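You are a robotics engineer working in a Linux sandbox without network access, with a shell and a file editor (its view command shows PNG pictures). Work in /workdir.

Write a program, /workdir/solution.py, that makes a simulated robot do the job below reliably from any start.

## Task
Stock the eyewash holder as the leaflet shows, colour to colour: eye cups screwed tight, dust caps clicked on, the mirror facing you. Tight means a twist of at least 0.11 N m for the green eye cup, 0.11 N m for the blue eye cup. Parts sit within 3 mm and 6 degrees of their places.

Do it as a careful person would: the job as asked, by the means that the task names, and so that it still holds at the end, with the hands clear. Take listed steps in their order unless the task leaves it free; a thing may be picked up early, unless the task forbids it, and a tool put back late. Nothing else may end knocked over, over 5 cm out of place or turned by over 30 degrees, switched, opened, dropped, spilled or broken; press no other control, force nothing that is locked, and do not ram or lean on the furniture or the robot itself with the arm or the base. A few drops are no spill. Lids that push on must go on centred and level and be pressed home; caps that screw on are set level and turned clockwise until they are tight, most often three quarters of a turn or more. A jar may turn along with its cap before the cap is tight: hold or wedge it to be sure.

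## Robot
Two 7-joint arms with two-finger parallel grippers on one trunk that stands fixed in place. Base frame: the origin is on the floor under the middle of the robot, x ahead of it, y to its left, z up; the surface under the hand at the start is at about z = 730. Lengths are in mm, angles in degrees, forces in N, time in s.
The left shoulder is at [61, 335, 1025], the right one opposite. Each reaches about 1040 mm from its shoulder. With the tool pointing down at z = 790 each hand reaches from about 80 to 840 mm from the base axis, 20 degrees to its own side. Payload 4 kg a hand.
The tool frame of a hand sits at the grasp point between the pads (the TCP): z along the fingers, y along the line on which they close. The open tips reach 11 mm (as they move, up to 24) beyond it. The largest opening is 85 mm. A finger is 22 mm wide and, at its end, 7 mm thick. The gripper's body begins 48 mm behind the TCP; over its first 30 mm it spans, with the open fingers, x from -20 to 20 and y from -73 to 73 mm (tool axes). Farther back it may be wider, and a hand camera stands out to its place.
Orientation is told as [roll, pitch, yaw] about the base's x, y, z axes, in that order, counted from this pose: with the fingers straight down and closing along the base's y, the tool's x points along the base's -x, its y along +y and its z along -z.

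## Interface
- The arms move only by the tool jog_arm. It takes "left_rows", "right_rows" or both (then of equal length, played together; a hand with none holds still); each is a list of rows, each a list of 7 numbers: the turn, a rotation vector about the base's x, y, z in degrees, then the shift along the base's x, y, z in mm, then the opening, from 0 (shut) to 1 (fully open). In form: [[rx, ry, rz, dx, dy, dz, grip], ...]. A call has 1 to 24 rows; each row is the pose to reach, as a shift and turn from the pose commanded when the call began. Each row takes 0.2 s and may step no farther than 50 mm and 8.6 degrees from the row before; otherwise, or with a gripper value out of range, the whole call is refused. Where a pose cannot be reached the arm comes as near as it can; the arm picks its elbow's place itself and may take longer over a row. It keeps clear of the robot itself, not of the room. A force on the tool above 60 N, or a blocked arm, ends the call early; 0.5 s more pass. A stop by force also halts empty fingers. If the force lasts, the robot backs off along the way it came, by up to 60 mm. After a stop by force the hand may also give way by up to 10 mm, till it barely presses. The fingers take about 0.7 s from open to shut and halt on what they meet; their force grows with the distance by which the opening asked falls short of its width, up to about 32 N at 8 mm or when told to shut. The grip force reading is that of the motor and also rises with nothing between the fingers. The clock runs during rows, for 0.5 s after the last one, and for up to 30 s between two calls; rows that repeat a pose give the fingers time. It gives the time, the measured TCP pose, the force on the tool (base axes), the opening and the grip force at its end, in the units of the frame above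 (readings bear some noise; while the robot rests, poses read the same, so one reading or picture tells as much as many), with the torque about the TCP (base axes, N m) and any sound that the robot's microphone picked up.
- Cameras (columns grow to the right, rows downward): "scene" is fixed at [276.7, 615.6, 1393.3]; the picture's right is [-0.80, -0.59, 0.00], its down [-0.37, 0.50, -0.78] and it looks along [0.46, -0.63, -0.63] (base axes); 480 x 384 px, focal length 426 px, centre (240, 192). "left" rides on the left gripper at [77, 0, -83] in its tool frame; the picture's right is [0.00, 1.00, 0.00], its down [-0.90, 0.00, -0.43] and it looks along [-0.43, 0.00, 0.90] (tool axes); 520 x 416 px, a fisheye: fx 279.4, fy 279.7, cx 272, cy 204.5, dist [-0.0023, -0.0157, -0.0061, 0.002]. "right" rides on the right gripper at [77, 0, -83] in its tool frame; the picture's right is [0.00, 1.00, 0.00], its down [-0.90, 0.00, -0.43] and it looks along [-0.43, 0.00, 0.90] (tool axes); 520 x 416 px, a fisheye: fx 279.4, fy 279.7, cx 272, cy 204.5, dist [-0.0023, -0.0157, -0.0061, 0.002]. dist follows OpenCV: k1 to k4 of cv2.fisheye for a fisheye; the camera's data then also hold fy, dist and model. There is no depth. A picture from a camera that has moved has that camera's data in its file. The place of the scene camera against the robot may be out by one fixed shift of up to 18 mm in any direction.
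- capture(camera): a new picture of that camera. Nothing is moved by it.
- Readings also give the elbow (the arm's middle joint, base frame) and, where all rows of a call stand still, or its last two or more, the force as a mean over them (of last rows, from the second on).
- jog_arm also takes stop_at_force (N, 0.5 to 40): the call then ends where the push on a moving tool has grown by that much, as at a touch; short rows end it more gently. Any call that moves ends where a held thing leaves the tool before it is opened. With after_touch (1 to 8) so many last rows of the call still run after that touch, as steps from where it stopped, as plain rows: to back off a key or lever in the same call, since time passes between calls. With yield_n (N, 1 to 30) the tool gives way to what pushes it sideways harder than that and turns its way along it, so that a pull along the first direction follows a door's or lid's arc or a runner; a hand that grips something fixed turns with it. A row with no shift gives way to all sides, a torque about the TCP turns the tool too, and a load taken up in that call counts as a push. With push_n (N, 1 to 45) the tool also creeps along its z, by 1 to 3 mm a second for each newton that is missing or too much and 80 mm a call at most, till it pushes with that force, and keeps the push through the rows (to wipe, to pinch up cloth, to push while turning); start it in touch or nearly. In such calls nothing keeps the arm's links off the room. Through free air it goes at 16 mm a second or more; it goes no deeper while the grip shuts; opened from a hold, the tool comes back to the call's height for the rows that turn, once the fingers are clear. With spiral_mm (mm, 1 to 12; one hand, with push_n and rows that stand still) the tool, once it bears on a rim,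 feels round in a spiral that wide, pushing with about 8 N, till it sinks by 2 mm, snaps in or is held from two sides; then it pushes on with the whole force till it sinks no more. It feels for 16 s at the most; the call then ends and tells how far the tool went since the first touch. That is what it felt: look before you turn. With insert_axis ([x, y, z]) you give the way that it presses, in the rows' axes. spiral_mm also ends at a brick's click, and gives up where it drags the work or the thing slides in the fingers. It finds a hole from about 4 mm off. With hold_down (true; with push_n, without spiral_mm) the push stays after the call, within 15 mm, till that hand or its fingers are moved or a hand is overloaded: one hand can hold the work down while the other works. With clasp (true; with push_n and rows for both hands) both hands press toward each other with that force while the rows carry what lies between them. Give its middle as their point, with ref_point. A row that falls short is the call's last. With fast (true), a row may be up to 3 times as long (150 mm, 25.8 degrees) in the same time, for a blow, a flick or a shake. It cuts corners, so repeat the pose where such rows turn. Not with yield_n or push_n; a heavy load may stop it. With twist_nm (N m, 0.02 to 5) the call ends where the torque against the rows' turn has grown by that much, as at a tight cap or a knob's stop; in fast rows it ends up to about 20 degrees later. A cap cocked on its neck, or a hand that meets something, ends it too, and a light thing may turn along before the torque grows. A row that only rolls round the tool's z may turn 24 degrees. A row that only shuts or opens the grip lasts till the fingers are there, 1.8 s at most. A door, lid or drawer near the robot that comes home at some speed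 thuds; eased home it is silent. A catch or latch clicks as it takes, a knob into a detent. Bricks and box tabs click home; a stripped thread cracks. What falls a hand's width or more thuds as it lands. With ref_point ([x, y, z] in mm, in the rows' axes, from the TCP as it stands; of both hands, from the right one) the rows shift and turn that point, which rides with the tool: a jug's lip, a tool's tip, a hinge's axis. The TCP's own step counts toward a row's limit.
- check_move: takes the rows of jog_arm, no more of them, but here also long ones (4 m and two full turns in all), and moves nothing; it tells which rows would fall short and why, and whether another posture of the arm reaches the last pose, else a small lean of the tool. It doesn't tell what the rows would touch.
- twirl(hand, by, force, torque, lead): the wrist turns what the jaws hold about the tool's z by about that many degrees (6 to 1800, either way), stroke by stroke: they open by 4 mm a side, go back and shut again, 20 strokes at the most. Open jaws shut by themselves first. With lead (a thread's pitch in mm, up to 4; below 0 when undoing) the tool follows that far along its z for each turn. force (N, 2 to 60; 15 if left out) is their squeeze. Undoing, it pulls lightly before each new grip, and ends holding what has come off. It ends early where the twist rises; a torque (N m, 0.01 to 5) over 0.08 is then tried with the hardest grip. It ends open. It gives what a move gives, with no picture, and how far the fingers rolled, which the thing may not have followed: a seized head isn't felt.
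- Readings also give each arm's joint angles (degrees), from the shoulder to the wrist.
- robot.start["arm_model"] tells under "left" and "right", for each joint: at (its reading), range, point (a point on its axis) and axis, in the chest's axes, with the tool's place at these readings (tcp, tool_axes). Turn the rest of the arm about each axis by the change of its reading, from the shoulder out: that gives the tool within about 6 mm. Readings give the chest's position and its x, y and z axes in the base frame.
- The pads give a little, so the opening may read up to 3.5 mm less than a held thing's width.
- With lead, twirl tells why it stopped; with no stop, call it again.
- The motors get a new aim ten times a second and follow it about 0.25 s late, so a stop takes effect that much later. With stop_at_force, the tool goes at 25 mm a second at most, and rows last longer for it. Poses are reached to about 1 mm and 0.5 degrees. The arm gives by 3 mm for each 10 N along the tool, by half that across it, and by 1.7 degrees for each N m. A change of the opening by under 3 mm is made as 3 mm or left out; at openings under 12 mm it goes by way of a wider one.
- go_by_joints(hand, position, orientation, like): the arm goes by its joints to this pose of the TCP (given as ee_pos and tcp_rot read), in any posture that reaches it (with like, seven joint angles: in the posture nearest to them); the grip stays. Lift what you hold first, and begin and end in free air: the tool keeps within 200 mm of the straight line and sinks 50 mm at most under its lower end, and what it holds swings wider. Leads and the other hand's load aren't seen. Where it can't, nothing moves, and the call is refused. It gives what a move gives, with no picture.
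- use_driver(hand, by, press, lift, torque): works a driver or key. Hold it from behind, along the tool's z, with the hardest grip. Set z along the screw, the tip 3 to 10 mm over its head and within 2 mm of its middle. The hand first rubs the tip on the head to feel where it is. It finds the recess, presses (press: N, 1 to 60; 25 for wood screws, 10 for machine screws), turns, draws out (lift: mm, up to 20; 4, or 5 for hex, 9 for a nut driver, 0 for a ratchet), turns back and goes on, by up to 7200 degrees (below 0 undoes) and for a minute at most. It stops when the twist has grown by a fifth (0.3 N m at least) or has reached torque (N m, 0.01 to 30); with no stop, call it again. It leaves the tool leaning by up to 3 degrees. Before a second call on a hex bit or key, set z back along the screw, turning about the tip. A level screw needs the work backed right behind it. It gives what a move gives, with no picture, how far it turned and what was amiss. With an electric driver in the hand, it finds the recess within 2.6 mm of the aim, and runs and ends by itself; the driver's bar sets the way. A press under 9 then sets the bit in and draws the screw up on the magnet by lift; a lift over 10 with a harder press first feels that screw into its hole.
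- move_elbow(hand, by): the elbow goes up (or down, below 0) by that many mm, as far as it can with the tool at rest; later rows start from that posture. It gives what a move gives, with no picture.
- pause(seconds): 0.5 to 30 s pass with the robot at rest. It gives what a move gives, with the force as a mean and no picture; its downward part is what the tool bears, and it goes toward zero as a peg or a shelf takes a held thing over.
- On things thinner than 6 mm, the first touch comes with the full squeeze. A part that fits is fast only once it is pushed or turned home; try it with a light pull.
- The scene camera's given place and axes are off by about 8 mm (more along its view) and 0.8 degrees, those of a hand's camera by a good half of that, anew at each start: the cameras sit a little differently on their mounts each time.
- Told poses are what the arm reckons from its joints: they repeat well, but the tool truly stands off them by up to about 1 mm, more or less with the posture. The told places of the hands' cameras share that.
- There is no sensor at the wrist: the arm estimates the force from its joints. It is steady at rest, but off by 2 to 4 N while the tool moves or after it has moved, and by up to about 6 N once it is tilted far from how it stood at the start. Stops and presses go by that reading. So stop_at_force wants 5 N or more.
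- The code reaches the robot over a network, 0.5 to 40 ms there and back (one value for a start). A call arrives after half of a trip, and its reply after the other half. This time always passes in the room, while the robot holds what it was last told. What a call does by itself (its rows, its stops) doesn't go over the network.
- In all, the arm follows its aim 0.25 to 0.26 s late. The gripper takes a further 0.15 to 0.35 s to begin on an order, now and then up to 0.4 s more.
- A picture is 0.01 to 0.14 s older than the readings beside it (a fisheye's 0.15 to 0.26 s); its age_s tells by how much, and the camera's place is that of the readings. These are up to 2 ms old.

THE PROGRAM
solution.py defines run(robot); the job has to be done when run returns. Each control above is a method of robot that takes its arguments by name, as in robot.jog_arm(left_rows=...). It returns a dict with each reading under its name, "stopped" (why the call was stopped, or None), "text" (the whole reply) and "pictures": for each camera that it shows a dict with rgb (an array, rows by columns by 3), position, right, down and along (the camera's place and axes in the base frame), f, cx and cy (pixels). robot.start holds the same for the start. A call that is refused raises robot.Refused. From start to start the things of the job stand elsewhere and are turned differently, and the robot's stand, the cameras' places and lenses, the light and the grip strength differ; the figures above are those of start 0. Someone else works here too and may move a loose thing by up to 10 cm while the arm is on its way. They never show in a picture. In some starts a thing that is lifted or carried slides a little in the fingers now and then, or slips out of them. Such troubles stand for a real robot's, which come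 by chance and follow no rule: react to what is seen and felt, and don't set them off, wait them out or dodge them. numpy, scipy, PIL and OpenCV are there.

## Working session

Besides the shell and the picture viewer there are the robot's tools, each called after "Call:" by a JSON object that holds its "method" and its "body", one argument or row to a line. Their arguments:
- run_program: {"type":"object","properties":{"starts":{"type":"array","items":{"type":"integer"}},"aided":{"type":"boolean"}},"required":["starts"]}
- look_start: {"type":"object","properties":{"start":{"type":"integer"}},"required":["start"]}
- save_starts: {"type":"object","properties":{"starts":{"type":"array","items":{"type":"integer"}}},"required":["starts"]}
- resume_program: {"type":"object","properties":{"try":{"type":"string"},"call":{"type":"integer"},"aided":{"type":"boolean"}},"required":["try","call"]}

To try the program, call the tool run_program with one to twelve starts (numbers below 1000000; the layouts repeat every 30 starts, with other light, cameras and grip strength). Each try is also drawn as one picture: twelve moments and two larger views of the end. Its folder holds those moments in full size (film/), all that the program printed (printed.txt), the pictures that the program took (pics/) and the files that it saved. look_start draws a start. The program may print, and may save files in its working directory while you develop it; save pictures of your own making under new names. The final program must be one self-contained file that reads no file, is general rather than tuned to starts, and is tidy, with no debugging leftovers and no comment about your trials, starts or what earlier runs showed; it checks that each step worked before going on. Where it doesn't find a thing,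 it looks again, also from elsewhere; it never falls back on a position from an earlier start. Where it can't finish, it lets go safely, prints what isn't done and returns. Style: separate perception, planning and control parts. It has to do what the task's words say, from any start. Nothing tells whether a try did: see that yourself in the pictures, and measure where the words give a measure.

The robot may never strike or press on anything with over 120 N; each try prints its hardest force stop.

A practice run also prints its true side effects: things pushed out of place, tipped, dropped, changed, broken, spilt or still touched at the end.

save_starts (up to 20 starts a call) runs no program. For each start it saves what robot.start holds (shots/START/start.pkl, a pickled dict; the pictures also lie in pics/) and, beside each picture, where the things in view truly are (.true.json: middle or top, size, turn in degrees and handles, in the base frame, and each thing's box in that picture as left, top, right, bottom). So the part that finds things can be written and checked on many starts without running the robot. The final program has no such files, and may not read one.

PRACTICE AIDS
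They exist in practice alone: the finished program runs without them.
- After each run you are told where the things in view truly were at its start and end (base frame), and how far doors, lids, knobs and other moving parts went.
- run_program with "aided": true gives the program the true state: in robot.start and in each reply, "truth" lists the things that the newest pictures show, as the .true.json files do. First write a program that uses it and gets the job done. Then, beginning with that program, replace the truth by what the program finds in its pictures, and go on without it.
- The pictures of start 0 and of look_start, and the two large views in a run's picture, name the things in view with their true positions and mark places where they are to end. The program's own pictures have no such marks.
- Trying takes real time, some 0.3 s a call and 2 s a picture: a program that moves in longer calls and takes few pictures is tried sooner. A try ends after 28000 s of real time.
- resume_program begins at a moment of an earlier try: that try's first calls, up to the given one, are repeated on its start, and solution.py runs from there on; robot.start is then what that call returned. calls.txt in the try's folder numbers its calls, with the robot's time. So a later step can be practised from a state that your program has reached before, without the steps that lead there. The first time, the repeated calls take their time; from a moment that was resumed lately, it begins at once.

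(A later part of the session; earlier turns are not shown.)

```bash
cd /workdir && cat src/c_perception.py
```

```text
# ======================================================================================
# Perception
# ======================================================================================

HUES = {"green": 210, "blue": 137, "pink": 21, "yellow": 282}
SATURATIONS = {
    "green": (0.28, 0.42, 9), "blue": (0.3, 0.42, 9), "pink": (0.2, 0.34, 9), "yellow": (0.35, 0.55, 9),
    "pale green": (0.15, 0.25, 0.42), "pale blue": (0.18, 0.24, 0.38), "pale pink": (0.04, 0.12, 9),
    "pale yellow": (0.08, 0.2, 9)}
WHITE_OVER_TABLE = vec(1.13, 1, 0.91)


@dataclass
class Camera:
    """What is learnt about a hand's camera: how far it is off its told place, and how it shows grey."""
    mount: np.ndarray = field(default_factory=lambda: np.zeros(6))
    grey: np.ndarray = None


class View:
    """A picture of a hand's camera."""

    def __init__(self, picture, tool, opening, camera):
        self.lens, self.camera, self.tones = picture, camera, {}
        self.rgb = cv2.GaussianBlur(np.asarray(picture["rgb"], np.float32), (0, 0), 0.6)
        u, _, v = np.linalg.svd(np.column_stack([picture["right"], picture["down"], picture["along"]]))
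        self.told = Frame(vec(*picture["position"]), u @ v)
        self.tool = tool
        self.hand = Thing(gripper(int(round(np.clip(opening, 0, 85)))), tool)
        self.set_mount(camera.mount)

    def set_mount(self, mount):
        self.frame = self.told @ Frame(mount[:3], turned_by(mount[3:]))
        self.eye = self.frame.origin

    def project(self, points):
        local, lens = self.frame.into(points), self.lens
        off_axis = np.hypot(local[..., 0], local[..., 1]) + 1e-9
        angle = np.minimum(np.arctan2(off_axis, local[..., 2]), 1.4)
        scale = angle * np.polyval([*lens["dist"][::-1], 1], angle * angle) / off_axis
        return np.stack([lens["f"] * scale * local[..., 0] + lens["cx"],
                         lens["fy"] * scale * local[..., 1] + lens["cy"]], -1)

    def covers(self, pixels):
        """Which pixels lie in the picture and within the lens's bright circle."""
        rows, columns = self.rgb.shape[:2]
        inside = np.all((pixels > 4) & (pixels < [columns - 5, rows - 5]), -1)
        return inside & (np.linalg.norm(pixels - [self.lens["cx"], self.lens["cy"]], axis=-1) < 268)

    def sees(self, points, things=()):
        """Which points are in the picture, with neither the hand nor one of the things before them."""
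        sight = points - self.eye
        distance = np.linalg.norm(sight, axis=1)
        rays = sight / distance[:, None]
        seen = self.covers(self.project(points))
        for thing in (self.hand, *things):
            seen[seen] = thing.depth(self.eye, rays[seen]) > distance[seen] - 1.0
        return seen

    @cached_property
    def slopes(self):
        return [cv2.Sobel(cv2.GaussianBlur(self.rgb, (0, 0), 0.8), -1, *way, scale=0.25) for way in ((1, 0), (0, 1))]

    @cached_property
    def shades(self):
        """Hue, saturation and brightness (1 for the table) of each pixel."""
        balanced = cv2.GaussianBlur(self.rgb, (0, 0), 0.7) / self.camera.grey.astype(np.float32) + 0.08
        red, blue = np.log(balanced[..., 0] / balanced[..., 1]), np.log(balanced[..., 2] / balanced[..., 1])
        return np.degrees(np.arctan2(blue, red)), np.hypot(red, blue), balanced.mean(2) / 1.08

    def tone(self, colour):
        """How well each pixel has a colour, from 0 to 1."""
        if colour not in self.tones:
            hue, saturation, brightness = self.shades
            if colour == "bright":
                tone = ramp(saturation, 0.2, 0.08) * np.log(brightness + 0.3)
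            elif colour == "white":
                tone = ramp(saturation, 0.13, 0.07) * ramp(brightness, 0.5, 0.75)
            else:
                faint, clear, most = SATURATIONS[colour]
                tone = (ramp(np.abs(wrap(hue - HUES[colour.split()[-1]])), 38, 20)
                        * ramp(saturation, faint, clear) * ramp(saturation, most + 0.12, most))
                if colour.startswith("pale"):
                    tone *= ramp(brightness, 0.6, 0.85)
            self.tones[colour] = tone.astype(np.float32)
        return self.tones[colour]


def grey_from_table(views):
    """How a camera shows a grey as bright as the table, whose colour is the commonest one on it."""
    spots = level_grid((440, 900), (-500, 500), 25.0, TABLE).reshape(-1, 3)
    colours = np.vstack([sample(view.rgb, view.project(spots[view.sees(spots)])) for view in views])
    chroma = np.log(colours + 3)
    chroma -= chroma.mean(1, keepdims=True)
    alike = np.linalg.norm(chroma[::4, None] - chroma, axis=2) < 0.04
    return np.median(colours[alike[alike.sum(1).argmax()]], 0) * WHITE_OVER_TABLE


def level_grid(x_range, y_range, step, height):
    x, y = np.meshgrid(np.arange(*x_range, step), np.arange(*y_range, step), indexing="ij")
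    return np.stack([x, y, np.full_like(x, height)], -1)


def sample(image, pixels):
    """Values of an image between its pixels."""
    flat = np.asarray(pixels, np.float32).reshape(-1, 2)
    padded = np.resize(flat, (-(-len(flat) // 1024), 1024, 2))
    values = cv2.remap(image, padded, None, cv2.INTER_LINEAR)
    return values.reshape(-1, *image.shape[2:])[:len(flat)].reshape(*np.shape(pixels)[:-1], *image.shape[2:])


def outline(view, thing, others=()):
    """Points where the thing should show an edge and the edges' directions, both in the thing's frame,
    and the share of its edges that nothing else hides."""
    kind, eye = thing.kind, thing.frame.into(view.eye)
    pixel = np.linalg.norm(eye - kind.middle) / view.lens["f"]
    starts, ends = (np.vstack(e) for e in zip(*(s.edges(eye) for s in kind.solids if s.traced)))
    spans = np.linalg.norm(np.cross(ends - starts, unit(starts - eye)), axis=1)
    if kind is MIRROR:  # only its narrow ends tell where it is lengthwise
        spans *= np.where(np.linalg.norm(ends - starts, axis=1) < 8, 10, 1)
    marks = np.arange(0.5, spans.sum(), max(1.6 * pixel, spans.sum() / 900))
    edge = np.searchsorted(np.cumsum(spans), marks)
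    points = ends[edge] + (starts - ends)[edge] * ((np.cumsum(spans)[edge] - marks) / spans[edge])[:, None]
    along = unit(ends - starts)[edge]
    across = unit(np.cross(along, points - eye)) * 0.35
    distance = np.linalg.norm(points - eye, axis=1)
    (depth_a, solid_a, normal_a), (depth_b, solid_b, normal_b) = (
        kind.cast(eye, unit(points + side * across - eye)) for side in (-1, 1))
    depth_a, depth_b = np.minimum(depth_a, 1e4), np.minimum(depth_b, 1e4)
    colours = np.array([str(s.colour) for s in kind.solids])
    unhidden = np.maximum(depth_a, depth_b) > distance - 1.0
    shows = (colours[solid_a] != colours[solid_b]) | (np.maximum(depth_a, depth_b) > distance + 5)
    if kind.creased:
        shows |= np.abs(normal_a[:, 2] - normal_b[:, 2]) > 0.6
    keep = unhidden & shows & (np.minimum(depth_a, depth_b) < 1e4)
    if kind.stand:
        keep &= thing.frame.out(points)[:, 2] > TABLE + TRAY_FLOOR + kind.stand
    whole = max(1, keep.sum())
    for side in (-1, 1):
        keep[keep] = view.sees(thing.frame.out(points[keep] + side * across[keep] * 6 * pixel), others)
    return points[keep], along[keep], keep.sum() / whole


def edge_normals(view, points, along):
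    pixels = view.project(points)
    tangent = unit(view.project(points + 0.1 * along) - pixels)
    return pixels, np.stack([tangent[..., 1], -tangent[..., 0]], -1)


def edge_contrast(view, frame, points, along, shifts):
    """For each shift of an outline: how much contrast the picture has across it."""
    normals = edge_normals(view, frame.out(points), along @ frame.axes.T)[1]
    pixels = view.project(frame.out(points) + shifts[:, None])
    across = sum(sample(slope, pixels) * normals[:, [k]] for k, slope in enumerate(view.slopes))
    return np.sqrt(np.minimum(np.linalg.norm(across, axis=-1), 25)).mean(-1)


def find_edges(view, pixels, normals, reach):
    """Look for an edge to either side of each pixel: its offset along the normal and its contrast."""
    step = 0.25
    offsets = np.arange(-reach - 1, reach + 1.01, step)
    aside = np.stack([normals[:, 1], -normals[:, 0]], -1)[:, None]
    line = pixels[:, None] + offsets[None, :, None] * normals[:, None]
    profile = sum(sample(view.rgb, line + k * aside) for k in (-0.7, 0, 0.7)) / 3
    slope = np.linalg.norm(profile[:, 6:] - profile[:, :-6], axis=2)
    before, at, after = slope[:, :-2], slope[:, 1:-1], slope[:, 2:]
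    offsets = offsets[4:-4]
    peaks = np.where((at >= before) & (at > after), np.sqrt(at) * np.exp(-0.7 * (offsets / reach) ** 2), 0)
    each, best = np.arange(len(pixels)), peaks.argmax(1)
    before, at, after = before[each, best], at[each, best], after[each, best]
    fine = np.clip((before - after) / (2 * (before - 2 * at + after) - 1e-9), -1, 1)
    return offsets[best] + step * fine, np.where(peaks[each, best] > 0, at, 0)


class Matches:
    """The edges of a picture that belong to a thing's outline."""

    def __init__(self, view, frame, points, along, reach):
        self.view, self.points = view, points
        pixels, self.normals = edge_normals(view, frame.out(points), along @ frame.axes.T)
        self.offset, self.contrast = find_edges(view, pixels, self.normals, reach)
        self.pixels = pixels + self.normals * self.offset[:, None]
        self.weight = np.clip((self.contrast - 4) / 14, 0, 1) ** 0.5

    def errors(self, frame):
        return ((self.view.project(frame.out(self.points)) - self.pixels) * self.normals).sum(1) * self.weight


def displaced(frame, x, y, turn=0.0):
    """A frame that is shifted and turned on the table, by amounts of the order of 1."""
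    return Frame(frame.origin + 10 * vec(x, y, 0), about_z(15 * turn) @ frame.axes)


def solve(errors, count, softness):
    """Robust least squares for some amounts that are expected to be of the order of 1."""
    def all_errors(amounts):
        misfit = errors(amounts) / softness
        return np.r_[np.sign(misfit) * np.sqrt(np.log1p(misfit ** 2)) * softness, 0.5 * amounts]
    return least_squares(all_errors, np.zeros(count), max_nfev=8).x


def fit(view, thing, others=()):
    """Move a thing until its outline lies on the picture's edges."""
    frame, count = thing.frame, 3 if thing.kind.period else 2
    points, along, in_sight = outline(view, thing, others)
    if len(points) < 12:
        return Thing(thing.kind, frame, 0.0, 0.0)
    for reach in (3.0, 2.0, 1.5):
        matches = Matches(view, frame, points, along, reach)
        amounts = solve(lambda a: matches.errors(displaced(thing.frame, *a)), count, reach / 4)
        frame = displaced(thing.frame, *amounts)
    matches = Matches(view, frame, points, along, 1.5)
    return Thing(thing.kind, frame, float(np.mean(matches.weight * np.exp(-matches.offset ** 2))), in_sight)


def calibrate(views):
    """Find how far a camera is off its told place from where it sees the open gripper; give the misfit too.

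    In the mean of several pictures the gripper stays sharp while the background fades.
    """
    picture = dict(views[0].lens, rgb=np.mean([view.lens["rgb"] for view in views], 0))
    view = View(picture, views[0].tool, FULL_OPENING, Camera())
    ends = np.vstack([GRIPPER_EDGES, GRIPPER_EDGES * [1, -1, 1]])
    points = np.linspace(ends[:, 0], ends[:, 1], 10).reshape(-1, 3)
    along = np.tile(unit(ends[:, 1] - ends[:, 0]), (10, 1))
    shifts = np.mgrid[-9:9.1:0.9, -9:9.1:0.9, -15:15.1:1.5].reshape(3, -1).T
    contrast = edge_contrast(view, view.tool, points[::3], along[::3], -shifts @ view.told.axes.T)
    view.set_mount(np.r_[shifts[contrast.argmax()], 0, 0, 0])
    scale = vec(4, 4, 4, 0.4, 0.4, 0.4)

    def errors(amounts):
        view.set_mount(amounts * scale)
        return matches.errors(view.tool)

    for reach, softness in ((3.0, 3.0), (2.0, 0.5), (1.5, 0.4)):
        matches = Matches(view, view.tool, points, along, reach)
        found = solve(errors, 6, softness)
        misfit = float(np.median(np.abs(errors(found))))
    return found * scale, misfit


def surface(view, thing, others=()):
    """Points of the thing that the camera should see, by their colours, in the thing's frame."""
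    points, normals, owner = thing.kind.skin(max(3.0, round(thing.kind.radius / 14)))
    squareness = (unit(thing.frame.into(view.eye) - points) * normals).sum(1)
    shown = squareness > 0.35
    shown[shown] = view.sees(thing.frame.out(points[shown]), (thing, *others))
    colours = np.array([solid.colour for solid in thing.kind.solids])[owner]
    groups = {colour: points[shown & (colours == colour)] for colour in set(colours[shown])}
    return {colour: group[::1 + len(group) // 60] for colour, group in groups.items() if len(group) >= 6}


def colour_agreement(view, groups, frame, shifts):
    """For each shift of a thing's surface: how well the picture has the expected colours."""
    shares = [sample(view.tone(colour), view.project(frame.out(points) + shifts[:, None])).mean(-1)
              for colour, points in groups.items()]
    return (np.min(shares, 0) + np.mean(shares, 0)) / 2 if shares else np.zeros(len(shifts))


@lru_cache(maxsize=None)
def key_patterns(kind, step):
    """The turns to try for a kind, and for each one pattern a key patch: plus inside, minus around it."""
    gap = kind.key[0][2] / 25
    rim = gap + max(7.0, 2.5 * gap)
    half = max(math.hypot(length / 2, width / 2 + abs(y)) for _, _, length, width, y in kind.key) + rim + step
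    x, y = np.mgrid[-math.ceil(half / step):math.ceil(half / step) + 1,
                    -math.ceil(half / step):math.ceil(half / step) + 1] * step

    def pattern(yaw, length, width, offset):
        u, v = np.tensordot(about_z(yaw)[:2, :2].T, [x, y], 1)
        beyond = np.hypot(u, v) - length / 2
        if kind.period:
            beyond = np.maximum(np.abs(u) - length / 2, np.abs(v - offset) - width / 2)
        inside, to_gap, to_rim = (ramp(beyond, edge + step / 2, edge - step / 2) for edge in (0, gap, rim))
        return (inside / inside.sum() - (to_rim - to_gap) / (to_rim - to_gap).sum()).astype(np.float32)

    yaws = np.arange(-180, kind.period - 180, 7.5) if kind.period else [-90]
    return yaws, [[pattern(yaw, *patch[2:]) for patch in kind.key] for yaw in yaws]


def sightings(view, kind, area, floor, count, others):
    """The places in an area where the key patches of a kind stand out the most."""
    step = max(2.5, kind.radius / 36)
    yaws, patterns = key_patterns(kind, step)
    border = len(patterns[0][0]) // 2
    wider = [(low - border * step, high + border * step) for low, high in area]
    grids = [level_grid(*wider, step, floor + height) for _, height, *_ in kind.key]
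    pixels = [view.project(grid) for grid in grids]
    maps = [sample(view.tone(colour), at) * view.covers(at) for (colour, *_), at in zip(kind.key, pixels)]
    responses = [sum(cv2.matchTemplate(m, p, cv2.TM_CCORR) for m, p in zip(maps, turned)) / len(maps)
                 for turned in patterns]
    best, turn = np.max(responses, 0), np.argmax(responses, 0)
    places = grids[0][border:-border, border:-border]
    apart = 2 * round(kind.key[0][2] / step / 3) + 1
    peaks = np.argwhere((best >= cv2.dilate(best, np.ones((apart, apart)))) & (best > 0.04))
    peaks = peaks[np.argsort(-best[tuple(peaks.T)])][:12 * count]
    peaks = peaks[view.sees(places[tuple(peaks.T)], others)][:count]
    return [Thing(kind, Frame.upright(*places[i, j, :2], floor, yaws[turn[i, j]])) for i, j in peaks]


def nudge(view, thing, others, span):
    """Try a thing at many places within a span, and keep what suits colours and edges best."""
    groups, (points, along, _) = surface(view, thing, others), outline(view, thing, others)
    if len(points) < 12:
        return thing
    points, along = points[::1 + len(points) // 120], along[::1 + len(points) // 120]
    shifts = level_grid((-6, 7), (-6, 7), 1.0, 0.0).reshape(-1, 3) @ thing.frame.axes.T * span / 6
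    options = []
    for turn in (-3, 0, 3) if thing.kind.period else (0,):
        frame = thing.frame @ Frame.upright(0, 0, 0, turn)
        agreement = colour_agreement(view, groups, frame, shifts)
        merit = edge_contrast(view, frame, points, along, shifts) * (0.3 + agreement)
        options.append((merit.max(), frame.shifted(shifts[merit.argmax()])))
    return Thing(thing.kind, max(options, key=lambda option: option[0])[1])


def measure(view, thing, others=(), span=9.0):
    """Find exactly where a thing stands that is known roughly, and score how well it shows there."""
    if span:
        thing = nudge(view, thing, others, span)
    return rated(view, fit(view, thing, others), others)


def rated(view, thing, others=()):
    """Take the colours into a fitted thing's score.  It counts against it if some are out of sight."""
    groups = surface(view, thing, others)
    agreement = colour_agreement(view, groups, thing.frame, np.zeros((1, 3)))[0]
    if len(groups) < len({solid.colour for solid in thing.kind.solids}):
        agreement *= 0.7
    return replace(thing, score=float(thing.score * agreement))


def tab_turn(view, pod):
    """How far a pod is turned against its frame: its tab looks sharpest when smeared along its length."""
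    colours = view.rgb / view.camera.grey.astype(np.float32)
    colours -= colours.mean(2, keepdims=True)
    patch = level_grid((-5, 5.1), (-4.5, 4.6), 0.25, pod.kind.height)

    def sharpness(turn):
        profile = sample(colours, view.project(pod.frame.out(patch @ about_z(turn).T))).mean(0)
        return np.sum(np.diff(profile, axis=0) ** 2)

    return max(range(-90, 90), key=sharpness)


def detect(view, kind, area, floor_at, others=(), count=4):
    """Things of a kind that seem to stand in an area, the likeliest first."""
    found = []
    for thing in sightings(view, kind, area, floor_at(None), count, others):
        rise = floor_at(thing.frame.origin) - thing.frame.origin[2]
        sight = thing.frame.origin + UP * kind.key[0][1] - view.eye
        found.append(measure(view, Thing(kind, thing.frame.shifted(sight * rise / sight[2])), others))
    return sorted(found, key=lambda thing: -thing.merit)


def cross_check(views, thing, others):
    """Score a thing by all the views that should show it."""
    seen = [measure(view, thing, others, span=0) for view in views if np.linalg.norm(thing.middle - view.eye) < 520]
    weights = np.array([float(ramp(s.in_sight, 0.3, 0.8)) for s in seen])
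    scores = np.array([s.score * (s.apart(thing) < 6) for s in seen])
    return Thing(thing.kind, thing.frame, math.sqrt(thing.merit * (weights @ scores) / (weights.sum() + 0.5)))


def has_its_band(views, thing, others):
    """Bottles differ only in their bands: whether no other bottle suits the pictures better."""
    if thing.kind not in BOTTLES.values():
        return True
    return thing.kind is max(BOTTLES.values(), key=lambda k: cross_check(views, replace(thing, kind=k), others).score)


def overlap(a, b):
    """Whether two things would stand in each other."""
    return b.kind.distance(b.frame.into(a.frame.out(a.kind.skin(12.0)[0])), 0.0) < -3 or (
        a.kind is b.kind and a.apart(b) < a.kind.key[0][2] * 0.7)


def search(views, kind, area, floor_at, others, count):
    """Up to `count` things of a kind in an area, by the evidence of several views."""
    candidates = []
    for view in views:
        nearby = [(max(low, middle - 400), min(high, middle + 400)) for (low, high), middle in zip(area, view.eye)]
        if all(high - low > 30 for low, high in nearby):
            candidates += detect(view, kind, nearby, floor_at, others, count + 2)
    distinct = []
    for thing in sorted(candidates, key=lambda thing: -thing.merit * thing.in_sight):
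        if thing.merit > 0.12 and not any(overlap(thing, other) for other in (*others, *distinct)):
            distinct.append(thing)
    checked = [cross_check(views, thing, others) for thing in distinct[:count + 3]]
    return sorted(checked, key=lambda thing: -thing.score)[:count]


WORKING_AREA = ((400, 960), (-560, 560))
SEEN, FAINT = 0.25, 0.12


class Scene:
    """What is known to be on the table."""

    def __init__(self):
        self.holder, self.trays, self.loose, self.stocked = None, [], [], {}

    def things(self, *left_out):
        everything = [self.holder, *self.stocked.values(), *self.loose, *self.trays]
        return [thing for thing in everything if thing is not None and thing not in left_out]

    def tray_under(self, point):
        return next((tray for tray in self.trays if np.all(np.abs(tray.frame.into(point)[:2]) < TRAY.high[:2])), None)

    def floor_at(self, point):
        return TABLE + TRAY_FLOOR * (point is None or self.tray_under(point) is not None)

    def put_holder(self, frame):
        """Note a new place of the holder; what is in it goes along."""
        if self.holder is None:
            self.holder = Thing(HOLDER, frame)
        change = frame @ self.holder.frame.inverse()
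        for thing in (self.holder, *self.stocked.values()):
            moved = change @ thing.frame
            thing.frame = Frame.upright(*moved.origin, moved.yaw)

    def find_holder(self, views, area=WORKING_AREA):
        found = [thing for view in views for thing in detect(view, HOLDER, area, lambda _: TABLE, count=2)]
        best = max(found, key=lambda thing: thing.merit, default=None)
        if best is None or best.merit < SEEN:
            return False
        self.put_holder(best.frame)
        return True

    def find_trays(self, views):
        found = search(views, TRAY, ((400, 790), WORKING_AREA[1]), lambda _: TABLE, [self.holder], 2)
        self.trays = [tray for tray in found if tray.score > SEEN]
        return len(self.trays) == 2

    def find_parts(self, views, wanted):
        """Look for so many loose parts of each kind, on the trays first; tell whether all were found."""
        self.loose = [part for part in self.loose
                      if cross_check(views, replace(part, score=0.5), self.things(part, *self.trays)).score > SEEN]
        front = min(tray.frame.origin[0] for tray in self.trays) - TRAY.high[1] - 40
        table = ((front, WORKING_AREA[0][1]), WORKING_AREA[1])
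        for kind in sorted(wanted, key=lambda kind: -kind.height):
            missing = wanted[kind] - sum(part.kind is kind for part in self.loose)
            others, found = self.things(*self.trays), []
            if missing > 0 and kind not in BOTTLES.values():
                for tray in self.trays:
                    area = [(middle - 135, middle + 135) for middle in tray.frame.origin[:2]]
                    found += [part for part in search(views, kind, area, self.floor_at, others, missing)
                              if part.score > 0.18 and self.tray_under(part.frame.origin)]
            if len(found) < missing:
                found += [part for part in search(views, kind, table, self.floor_at, others + found, missing + 1)
                          if part.score > SEEN and has_its_band(views, part, others)]
            self.loose += [self._squared(part) for part in sorted(found, key=lambda part: -part.score)[:missing]]
        return not wanted - Counter(part.kind for part in self.loose)

    def _squared(self, part):
        """The part with its front toward the robot; round parts are taken to be turned like their tray."""
        tray = self.tray_under(part.frame.origin)
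        yaw = tray.frame.yaw if tray and not part.kind.period else part.frame.yaw
        return Thing(part.kind, Frame.upright(*part.frame.origin, wrap(yaw + 90, 180) - 90), part.score)

    def follow(self, view, thing, hiding=()):
        """Measure a thing anew, and look around for it if it has gone; tell whether it was seen."""
        others = [*self.things(thing, *self.trays), *hiding]
        seen = measure(view, thing, others)
        stayed = seen.apart(thing) < 4 and min(seen.score, seen.in_sight) > FAINT
        if not stayed and seen.merit < SEEN + 0.1 and thing not in self.stocked.values():
            area = [(middle - 130, middle + 130) for middle in thing.frame.origin[:2]]
            floor_at = self.floor_at if thing is not self.holder else lambda _: TABLE
            around = [found for found in detect(view, thing.kind, area, floor_at, others, 6)
                      if found.merit > max(SEEN + 0.1, 1.5 * seen.merit)
                      and not any(overlap(found, other) for other in others if other not in self.stocked.values())]
            if around:
                seen = around[0] if thing is self.holder else self._squared(around[0])
        if not stayed and seen.merit < SEEN:
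            return False
        if thing is self.holder:
            self.put_holder(seen.frame)
        else:
            thing.frame = seen.frame
        return True

    def misses(self, view, thing):
        """Whether a view should show a thing well, and does not."""
        seen = measure(view, thing, self.things(thing, *self.trays), span=3)
        return seen.in_sight > 0.4 and seen.score < FAINT / 2

    def follow_around(self, view, part):
        """Measure a loose part anew, with whatever is near it and well in sight."""
        for thing in (self.holder, *self.loose):
            near = thing is not part and thing.apart(part) < 80 + thing.kind.radius
            if near and outline(view, thing, self.things(thing, *self.trays))[2] > 0.7:
                self.follow(view, thing)
        return self.follow(view, part)
```

```bash
cd /workdir && cat src/d_planning.py src/e_control.py
```

```text
# ======================================================================================
# Planning
# ======================================================================================

@dataclass(frozen=True)
class Handling:
    """How a kind of thing is held and put in.

    The fingers close on `width`, reach down to `tips` above its foot, and have its middle line `inset`
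    behind their ends.  `bearings` are the hand's headings against the thing's length (None: any).
    `lift` frees it from where it stands, and `depth` is how far it goes into its seat.
    `squeeze` is the opening that is asked for while holding it: a carton only bears a light grip.
    """
    width: float
    tips: float
    inset: float
    opening: int
    release: int
    pitches: tuple
    bearings: tuple = None
    lift: float = 20.0
    depth: float = 0.0
    squeeze: float = 0.0

    def holds(self, width):
        """Whether fingers that stand so far apart have the thing between them."""
        return max(self.width - 4.5, self.squeeze + 1.3) < width < self.width + 2.5

    def pose(self, foot, heading, pitch):
        """The pose in which the hand holds a thing whose foot is at a point."""
        lean = math.radians(abs(pitch))
        height = self.tips + self.inset * math.cos(lean) + FINGER_WIDTH / 2 * math.sin(lean)
        return Pose(foot + UP * height, heading, pitch).backed(fingertip(self.width) - self.inset)


ALONG = (0, 180)
HANDLING = {
    HOLDER: Handling(8, 81, 15, 34, 34, (0, 15, -15, 25, -25), ALONG, lift=8),
    MIRROR: Handling(6, 106, 6, 26, 18, (0, 12, -12, 24, -24), ALONG, lift=32, depth=RAIL_RIM - HOLDER_FLOOR),
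    PACK: Handling(48, 36, 14, 64, 58, (35, 42, 28, 50, 20), (90,), depth=POCKET_RIM - HOLDER_FLOOR, squeeze=44.5),
    **{kind: Handling(52, 61, 19, 74, 66, (30, 40, 20, 50), depth=WELL_RIM - HOLDER_FLOOR)
       for kind in BOTTLES.values()},
    **{kind: Handling(35.6, 17, 0, 54, 48, (0,)) for kind in CUPS.values()},
    **{kind: Handling(42, 3, 0, 56, 54, (0,), depth=7) for kind in CAPS.values()},
    **{kind: Handling(18, 45, 12, 30, 26, (25, 18, 32, 10, 40), (90, 75, 105, 60, 120, 45, 135),
                      depth=SOCKET_RIM - HOLDER_FLOOR) for kind in PODS.values()}}

NECK_TOP, CAP_OVER_CUP = 122.0, 32.5
THREAD_TURN, THREAD_PITCH, THREAD_LENGTH = 720.0, 3.0, 6.0
LOOKING_HEIGHT = TABLE + 160

# Where to aim in turn, along and across the hand's heading; the arm sags forward a little as it comes down.
AIMS = [vec(-0.5, 0, 0), vec(-1.7, 0, 0), vec(0.7, 0, 0), vec(-0.5, 1.2, 0), vec(-0.5, -1.2, 0)]


@dataclass(frozen=True, eq=False)
class Slot:
    """Where a part belongs: its seat in the holder's frame, and the slot that it sits on, if any."""
    name: str
    kind: Kind
    seat: Frame
    base: "Slot" = None


def leaflet():
    """The slots in the order in which the leaflet fills them."""
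    def slot(kind, x, y, z=HOLDER_FLOOR, base=None, number=""):
        return Slot(f"{kind.name} {number}".strip(), kind, Frame.upright(x, y, z), base)
    cup_foot = HOLDER_FLOOR + NECK_TOP - THREAD_LENGTH
    bottles = [slot(BOTTLES[colour], *at) for colour, at in WELLS.items()]
    cups = [slot(CUPS[colour], *at, cup_foot, base) for (colour, at), base in zip(WELLS.items(), bottles)]
    caps = [slot(CAPS[colour], *at, cup_foot + CAP_OVER_CUP, base) for (colour, at), base in zip(WELLS.items(), cups)]
    pods = [slot(PODS[colour], *at, number=i + 1) for colour, row in SOCKETS.items() for i, at in enumerate(row)]
    packs = [slot(PACK, *at, number=i + 1) for i, at in enumerate(POCKETS)]
    return [*bottles, *cups, *caps, slot(MIRROR, *RAILS), *pods, *packs]


def home(hand):
    return Pose(vec(520, 330 * SIDE[hand], 1050), 0, 15)


def survey_poses(hand):
    """Poses from which a hand's camera sees its half of the table."""
    side = SIDE[hand]
    return [Pose(vec(580, 50 * side, 1040), 0, 20), Pose(vec(690, 270 * side, 1020), 0, 32), home(hand)]


def further_poses(hand):
    side = SIDE[hand]
    return [Pose(vec(470, 200 * side, 1000), 0, 10), Pose(vec(740, 100 * side, 1000), 0, 40),
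            Pose(vec(720, 430 * side, 1000), 0, 35), Pose(vec(600, 380 * side, 980), 0, 15)]


def camera_at(eye, heading, pitch):
    """The pose that puts the hand's camera at a point."""
    pose = Pose(np.zeros(3), heading, pitch)
    return pose.at(eye - pose.axes @ CAMERA_IN_TOOL)


def within_range(hand, heading):
    """The same heading, counted so that the wrist can turn there."""
    middle = -30 * SIDE[hand]
    return middle + wrap(heading - middle)


def strain(hand, pose):
    """0 for an easy pose, up to 1 at a joint's limit, and infinite beyond."""
    joints = arm_joints(hand, pose)
    if joints is None or abs(pose.heading + 30 * SIDE[hand]) > 150:
        return math.inf
    wrist = min(joints[5] - 8, 170 - abs(joints[4]), 170 - abs(joints[6]))
    if joints[5] < 40 or abs(joints[4]) > 150:  # the arm gets there through the stretched wrist
        wrist = max(wrist, 7)
    margin = min(joints[3] - 8, 2 * (142 - joints[3]), 114 - joints[5], wrist)
    return math.inf if margin < 0 else max(0.0, 1 - margin / 20)


def drawn_in(hand, pose):
    """The pose, moved toward or away from the shoulder as far as it takes to be reached with ease."""
    outward = unit((pose.position - shoulder(hand)) * [1, 1, 0])
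    options = [pose.shifted(outward * shift) for shift in (0, -15, 15, -30, 30, -50, 50, -80, 80, -120)]
    return next((option for option in options if strain(hand, option) < 0.7), pose)


@dataclass(frozen=True, eq=False)
class Load:
    """A thing in the hand: its place in the tool frame, the hand's bearing to it, and where it was taken."""
    kind: Kind
    grip: Frame
    bearing: float
    source: Pose

    @staticmethod
    def taken(part, pose, tool, bearing):
        """An upright part as it sits between the fingers once they have closed on it."""
        up = UP @ tool.axes
        axes = Pose(tool.origin, bearing, math.degrees(math.atan2(up[0], -up[2]))).axes.T
        return Load(part.kind, Frame(tool.into(part.frame.origin) * [1, 0, 1], axes), bearing, pose.at(tool.origin))

    def slid(self, drop):
        return replace(self, grip=self.grip @ Frame.upright(0, 0, -drop))

    def thing(self, tool):
        return Thing(self.kind, tool @ self.grip)

    def pose_for(self, foot, heading):
        """The pose of the hand that stands the thing upright with its foot at a point."""
        up = self.grip.axes[:, 2]
        pose = Pose(foot, heading, math.degrees(math.atan2(up[0], -up[2])))
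        return pose.shifted(-pose.axes @ self.grip.origin)

    def pose_in(self, hand, seat):
        return self.pose_for(seat.origin, within_range(hand, seat.yaw + self.bearing))


@lru_cache(maxsize=None)
def hand_points(opening):
    near, far = gripper(opening).skin(4.0)[0], gripper(opening).skin(10.0)[0]
    return np.vstack([near[near[:, 2] > -60], far[far[:, 2] <= -60]])


def clearance(pose, opening, things, load=None, limit=15.0):
    """The gap between the hand with its load and the things, up to a limit."""
    points = hand_points(int(round(opening)))
    if load:
        points = np.vstack([points, load.grip.out(load.kind.skin(5.0)[0])])
    points = pose.frame.out(points)
    limit = min(limit, points[:, 2].min() - TABLE + 6)
    for thing in things:
        low = points[points[:, 2] < thing.top + limit]
        if len(low):
            limit = thing.kind.distance(thing.frame.into(low), limit)
    return limit


def passable(hand, poses, opening, things, load, margin):
    """Whether the straight lines between some poses stay within reach and keep a margin."""
    for start, end in zip(poses, poses[1:]):
        distance, angle = start.gap(end)
        shares = np.linspace(0, 1, 2 + int(distance / 14 + angle / 8))[1:]
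        steps = [start.toward(end, share) for share in shares]
        if any(strain(hand, step) > 1 for step in steps[:-1]) or any(
                clearance(step, opening, things, load, margin) < margin for step in steps):
            return False
    return True


def route(hand, start, end, opening, things, load=None):
    """Poses that lead from start to end over the things, if possible with room for a load to slide down."""
    room = [min(8, clearance(pose, opening, things, load) - 2) for pose in (start, end)]
    allowances = [(load, 18), (load, 8)]
    if load and np.linalg.norm((end.position - start.position)[:2]) > 20:
        allowances.insert(0, (load.slid(15), 18))
    if passable(hand, [start, end], opening, things, allowances[0][0], 15):
        return [end]
    heights = np.arange(min(start.position[2], end.position[2]), 1060, 15)
    for (carried, margin), height in itertools.product(allowances, heights):
        up, down = (drawn_in(hand, pose.raised(max(0, height - pose.position[2]))) for pose in (start, end))
        middle = drawn_in(hand, up.toward(down, 0.5))
        across = [up, down] if np.allclose(middle.position, up.toward(down, 0.5).position) else [up, middle, down]
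        if (max(strain(hand, up), strain(hand, down)) <= 1
                and min(clearance(pose, opening, things, carried, margin) for pose in across) >= margin
                and passable(hand, across, opening, things, carried, margin)
                and passable(hand, [start, up], opening, things, load, room[0])
                and passable(hand, [down, end], opening, things, load, room[1])):
            poses = [start, *across, end]
            return [b for a, b in zip(poses, poses[1:]) if sum(a.gap(b)) > 0.5 or b is end]
    raise Trouble(f"the {hand} hand finds no clear way")


def grasp_cost(hand, pose, opening, things, rise):
    """How tight and how strained it is to come down to a pose from `rise` above it."""
    effort = max(strain(hand, pose), strain(hand, pose.raised(rise)))
    if effort > 1:
        return math.inf
    gap = 12.0
    for height in (0, 20, 45):
        gap = clearance(pose.raised(height), opening, things, limit=gap)
    return math.inf if gap < 0.5 else 4 * effort + 24 / gap


@dataclass(frozen=True)
class Transfer:
    """The way to move a part: by which hand, at what pitch, and the bearings for taking and for putting."""
    hand: str
    pitch: float
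    take: float
    put: float
    cost: float

    def grasp(self, part):
        heading = within_range(self.hand, part.frame.yaw + self.take)
        return HANDLING[part.kind].pose(part.frame.origin, heading, self.pitch)


def plan_transfer(hand, part, seat, things):
    """The easiest way for a hand to bring a part to a seat, or None."""
    handling = HANDLING[part.kind]

    def cost(frame, bearing, pitch, opening, rise):
        pose = handling.pose(frame.origin, within_range(hand, frame.yaw + bearing), pitch)
        return grasp_cost(hand, pose, opening, things, rise) + abs(pose.heading + 20 * SIDE[hand]) / 200

    best = None
    for rank, pitch in enumerate(handling.pitches):
        bearings = handling.bearings or range(0, 360, 15)
        put = {b: cost(seat, b, pitch, handling.release, handling.depth + 25) for b in bearings}
        take = {b: cost(part.frame, b, pitch, handling.opening, 16) for b in bearings}
        pairs = zip(bearings, bearings) if handling.bearings else [(min(take, key=take.get), min(put, key=put.get))]
        for a, b in pairs:
            total = take[a] + put[b] + 0.4 * rank
            if total < (best.cost if best else math.inf):
                best = Transfer(hand, pitch, a, b, total)
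    return best


def choose_part(parts, slot, seat, things):
    """The part to take for a slot, and how.

    The hand on the part's side is preferred; a cup is for the hand on its bottle's side.
    """
    options = []
    for part in parts:
        others = [thing for thing in things if thing is not part]
        hands = sorted(SIDE, key=lambda name: -SIDE[name] * part.frame.origin[1])
        if slot.kind in CUPS.values():
            hands = [name for name in SIDE if SIDE[name] * slot.seat.origin[0] < 0]
        transfer = next(filter(None, (plan_transfer(hand, part, seat, others) for hand in hands)), None)
        if transfer:
            options.append((transfer.cost + np.linalg.norm(part.frame.origin - seat.origin) / 40, part, transfer))
    if not options:
        raise Trouble("no hand can bring it to its place")
    return min(options, key=lambda option: option[0])[1:]


def steadying_poses(hand, bottle):
    """The poses by which a hand comes to hold a bottle from the front, under the hand that turns its cup.

    The first one swings the fingers outward, so that the wrist stays bent while they come up.
    """
    side = SIDE[hand]
    hold = Pose(bottle.frame.origin + UP * 72, -25 * side, 58, -180 * side)
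    near = hold.backed(75)
    return Pose(near.position + vec(-30, 150 * side, 80), 35 * side, 35, -130 * side), near, hold


def viewing_pose(hand, holder):
    """A pose from which a hand's camera looks into the holder from the front."""
    return drawn_in(hand, Pose(holder.frame.out(vec(0, -70, 225)), 0, 35))


def free_spot(hand, load, start, trays, things):
    """A pose near the present one that stands the load on a bare part of the table."""
    front = min(tray.frame.origin[0] for tray in trays) - TRAY.high[1] + 40
    spots = level_grid((front, 850), (-450, 451), 15.0, TABLE).reshape(-1, 3)
    gaps = np.min([(np.abs(thing.frame.into(spots) - thing.kind.middle) - thing.kind.high + thing.kind.middle)
                   [:, :2].max(1) for thing in things], 0)
    costs = np.linalg.norm(spots - start.position, axis=1) / 8 - np.minimum(gaps, 75)
    for i in np.argsort(costs):
        pose = load.pose_for(spots[i], within_range(hand, start.heading))
        if gaps[i] > load.kind.high[0] + 10 and grasp_cost(hand, pose, HANDLING[load.kind].opening, things, 50) < 7:
            return pose
    raise Trouble("there is no room to put it down")


def footprint_gaps(places, obstacles):
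    """For each place of the holder (x, y, yaw): its gap to some points on the table."""
    turn = np.radians(places[:, 2:])
    x, y = obstacles[:, 0] - places[:, :1], obstacles[:, 1] - places[:, 1:2]
    beyond = np.abs([x * np.cos(turn) + y * np.sin(turn), y * np.cos(turn) - x * np.sin(turn)])
    return (beyond - HOLDER.high[:2, None, None]).max(0).min(1)


def plan_holder_move(holder, trays, loose):
    """How to bring the holder between the trays, facing the robot: a hand and its poses.

    Gives None if it stands well already.
    """
    handling, here = HANDLING[HOLDER], vec(*holder.frame.origin[:2], holder.frame.yaw)
    obstacles = np.vstack([thing.frame.out(thing.kind.skin(14.0)[0]) for thing in (*trays, *loose)])
    obstacles = np.unique(np.round(obstacles[:, :2] / 5), axis=0) * 5
    front = min(tray.frame.origin[0] for tray in trays) - TRAY.high[1]
    wanted = vec(max(580, front + 40), np.mean([tray.frame.origin[1] for tray in trays]) / 2, -90)
    goals = wanted + level_grid((-20, 41), (-100, 101), 10.0, 0.0).reshape(-1, 3)
    merits = np.minimum(footprint_gaps(goals, obstacles), 28) - np.linalg.norm(goals - wanted, axis=1) / 5
    goal = goals[merits.argmax()]
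    if np.linalg.norm((here - goal)[:2]) < 25 and abs(wrap(here[2] + 90)) < 6:
        return None

    def gap(path):
        places = np.vstack([np.linspace(a, b, 2 + int(np.abs(b - a).max() / 8)) for a, b in zip(path, path[1:])])
        gaps = footprint_gaps(places, obstacles)
        return 30.0 if gaps.min() > 30 else gaps.min() + 0.1 * np.minimum(gaps, 30).mean() - 3

    def carry(path):
        """The least strained way of holding the plate all along a path."""
        for pitch, hand, bearing in itertools.product(handling.pitches, SIDE, handling.bearings):
            turned = within_range(hand, here[2] + bearing) - here[2]
            way = [handling.pose(Frame.upright(x, y, TABLE, yaw).out(vec(0, np.mean(PLATE), 0)), yaw + turned, pitch)
                   for x, y, yaw in path]
            if all(strain(hand, pose.raised(40)) <= 1 for pose in way):
                effort = max(strain(hand, a.toward(b, share).raised(rise)) for a, b in zip(way, way[1:])
                             for share in np.linspace(0, 1, 7) for rise in (0, 40))
                yield 8 * effort + abs(pitch) / 8, hand, way

    short_way, paths = wrap(-90 - here[2]), []
    pivots = level_grid((goal[0] - 20, here[0] + 41), (goal[1] - 80, goal[1] + 81), 20.0, 0.0).reshape(-1, 3)
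    for turn in (short_way, short_way - math.copysign(360, short_way)):
        end = vec(*goal[:2], here[2] + turn)
        paths += [[here, end]] + [[here, vec(x, y, here[2]), vec(x, y, end[2]), end]
                                  for x, y, _ in (here, goal, *pivots)]
    gaps = [gap(path) for path in paths]
    costs = [np.linalg.norm(np.diff(path, axis=0), axis=1).sum() / 60 - room for path, room in zip(paths, gaps)]
    best = (math.inf, None, None)
    for i in np.argsort(costs):
        if gaps[i] > 2 and costs[i] < best[0] - 3:
            for effort, hand, way in sorted(carry(paths[i]), key=lambda option: option[0]):
                if costs[i] + effort < best[0] and passable(hand, way, handling.opening, loose, None, 8):
                    best = (costs[i] + effort, hand, way)
    if best[1] is None:
        raise Trouble("there is no room to turn the holder")
    return best[1:]


# ======================================================================================
# Control
# ======================================================================================

ROWS_PER_CALL = 24


class Link:
    """The robot together with its newest readings and what it has heard."""

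    def __init__(self, robot):
        self.robot = robot
        self.readings = robot.start
        self.sounds = []

    def call(self, tool, **arguments):
        try:
            self.readings = getattr(self.robot, tool)(**arguments)
        except self.robot.Refused as refusal:
            raise Trouble(f"{tool} was refused: {refusal}") from refusal
        if self.readings.get("heard"):
            self.sounds.append(str(self.readings["heard"]))
        return self.readings


class Hand:
    """One arm with its gripper and camera."""

    def __init__(self, link, name):
        self.link, self.name, self.side = link, name, SIDE[name]
        self.opening = min(FULL_OPENING, self.width)
        self.pose = Pose(self.frame.origin, spin=-180.0 * self.side)
        self.aim = self.frame
        self.camera = Camera()
        self.load = None

    def reading(self, key):
        return self.link.readings[f"{self.name}_{key}"]

    @property
    def width(self):
        return float(self.reading("grip_width"))

    @property
    def flipped(self):
        """Whether the wrist has gone through its stretched pose, so that it bends the wrong way."""
        return self.reading("joint angles")[5] < 0

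    @property
    def frame(self):
        turn = Rotation.from_euler("xyz", self.reading("tcp_rot"), degrees=True).as_matrix()
        return Frame(vec(*self.reading("ee_pos")), turn @ FINGERS_DOWN)

    def look(self):
        self.link.call("pause", seconds=0.5)
        picture = self.link.robot.capture(camera=self.name)["pictures"][self.name]
        return View(picture, self.frame, self.width, self.camera)

    def grip(self, opening):
        self.opening = opening
        self._jog([self.aim])
        return self.width

    def move(self, *poses, step=45.0, opening=None):
        """Go through the poses in straight lines, slowing down at each."""
        if opening is not None:
            self.opening = opening
        stops = (self.pose,) + poses
        rows = [pose for a, b in zip(stops, stops[1:]) for pose in _eased(a, b, step)]
        for first in range(0, len(rows), ROWS_PER_CALL - 4):
            batch = rows[first:first + ROWS_PER_CALL - 4]
            stopped = self._jog([pose.frame for pose in batch])
            self.pose = batch[-1]
            if stopped:
                self._take_stock()
                raise Trouble(f"the {self.name} arm was stopped: {stopped}")
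        self._arrive(poses[-1])

    def feel(self, pose, force=6.0):
        """Go slowly to a pose; tell whether something was touched on the way."""
        count = int(np.clip(math.ceil(self.pose.gap(pose)[0] / 5), 1, ROWS_PER_CALL))
        rows = [self.pose.toward(pose, (i + 1) / count).frame for i in range(count)]
        touched = bool(self._jog(rows, stop_at_force=force))
        self.pose = pose
        if touched:
            self._take_stock()
        return touched

    def bring(self, point, target):
        """Correct the hand sideways until a point of its tool frame is over a target."""
        for _ in range(4):
            miss = (target - self.frame.out(point)) * [1, 1, 0]
            if np.linalg.norm(miss) < 0.3:
                return
            self.pose = self.pose.shifted(miss)
            self._jog([self.pose.frame] * 2)

    def press(self, force, enough):
        """Push down step by step until `enough` says so or the force is reached; then let up."""
        start = self.pose
        for _ in range(30):
            if enough() or self.reading("force")[2] > force:
                break
            self.pose = self.pose.raised(-3)
            if self._jog([self.pose.frame] * 2):
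                self._take_stock()
                break
        self.move(start.raised(3), step=10)

    def screw(self, angle, torque):
        """Turn what is held along its thread; tell how far the fingers rolled and whether it got tight."""
        rolled, stopped, wrist = 0.0, None, self.reading("joint angles")[6]
        for _ in range(4):
            if stopped or rolled > abs(angle) - 30:
                break
            reply = self.link.call("twirl", hand=self.name, by=math.copysign(abs(angle) - rolled, angle), force=20,
                                   torque=torque, lead=math.copysign(THREAD_PITCH, angle))
            rolled, stopped = rolled + abs(reply["fingers rolled"]), reply["stopped"]
        turned = (wrist - self.reading("joint angles")[6]) * self.side
        self.pose = replace(self.pose, heading=self.pose.heading + turned)
        self._take_stock()
        self.opening = self.width
        return rolled, "torque" in (stopped or "")

    def tug(self):
        """Pull lightly at what is between the fingers; tell whether it holds fast."""
        self.grip(0)
        start = self.pose
        fast = self.feel(start.raised(12))
        self.feel(start)
        return fast

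    def come_free(self):
        """Rise with care.  Whatever holds the hand back is let go."""
        if not self.load and self.width > 2 and self.reading("grip_force") > 3:
            self.grip(min(FULL_OPENING, self.width + 9))
        if self.feel(self.pose.raised(45), force=12) and self.load:
            self.load = None
            self.come_free()

    def take_posture(self, pose):
        """Go to a pose by the joints, into the posture with the elbow up and out."""
        angles = Rotation.from_matrix(pose.axes @ FINGERS_DOWN).as_euler("xyz", degrees=True)
        self.link.call("go_by_joints", hand=self.name, position=pose.position.tolist(),
                       orientation=angles.tolist(), like=arm_joints(self.name, pose).tolist())
        self.pose, self.aim = pose, self.frame

    def _jog(self, frames, **options):
        grip = float(np.clip(self.opening / FULL_OPENING, 0, 1))
        rows = [[*turn_vector(f.axes @ self.aim.axes.T).tolist(), *(f.origin - self.aim.origin).tolist(), grip]
                for f in frames]
        reply = self.link.call("jog_arm", **{f"{self.name}_rows": rows}, **options)
        self.aim = frames[-1]
        if reply["stopped"] and "left the tool" in reply["stopped"]:
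            self.load = None
            self._take_stock()
            raise Trouble("it slipped out of the fingers")
        return reply["stopped"]

    def _take_stock(self):
        """Go on from where the hand really is."""
        self.aim = self.frame
        twist = (self.aim.axes @ self.pose.axes.T)
        heading = self.pose.heading + math.degrees(math.atan2(twist[1, 0], twist[0, 0]))
        self.pose = replace(self.pose, position=self.aim.origin, heading=heading)

    def _is_at(self, pose, distance, angle):
        here = self.frame
        return (np.linalg.norm(here.origin - pose.position) < distance
                and np.linalg.norm(turn_vector(here.axes @ pose.axes.T)) < angle)

    def _arrive(self, pose):
        """Take out a small error that is left at the end of a move; a large one is trouble."""
        if not self._is_at(pose, 1.6, 0.5) and self._is_at(pose, 12, 4):
            self.aim = self.frame
            self._jog([pose.frame] * 2)
        if not self._is_at(pose, 4, 2):
            self._take_stock()
            raise Trouble(f"the {self.name} arm fell short")


def _eased(start, end, step):
    """Poses one row apart from start to end, with a half step at either end."""
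    distance, angle = start.gap(end)
    count = math.ceil(max(distance / step, angle / (8.0 * min(1.0, step / 30)), 1e-6))
    shares = [(i + 0.5) / count for i in range(count)] + [1.0]
    return [start.toward(end, share) for share in shares]
```

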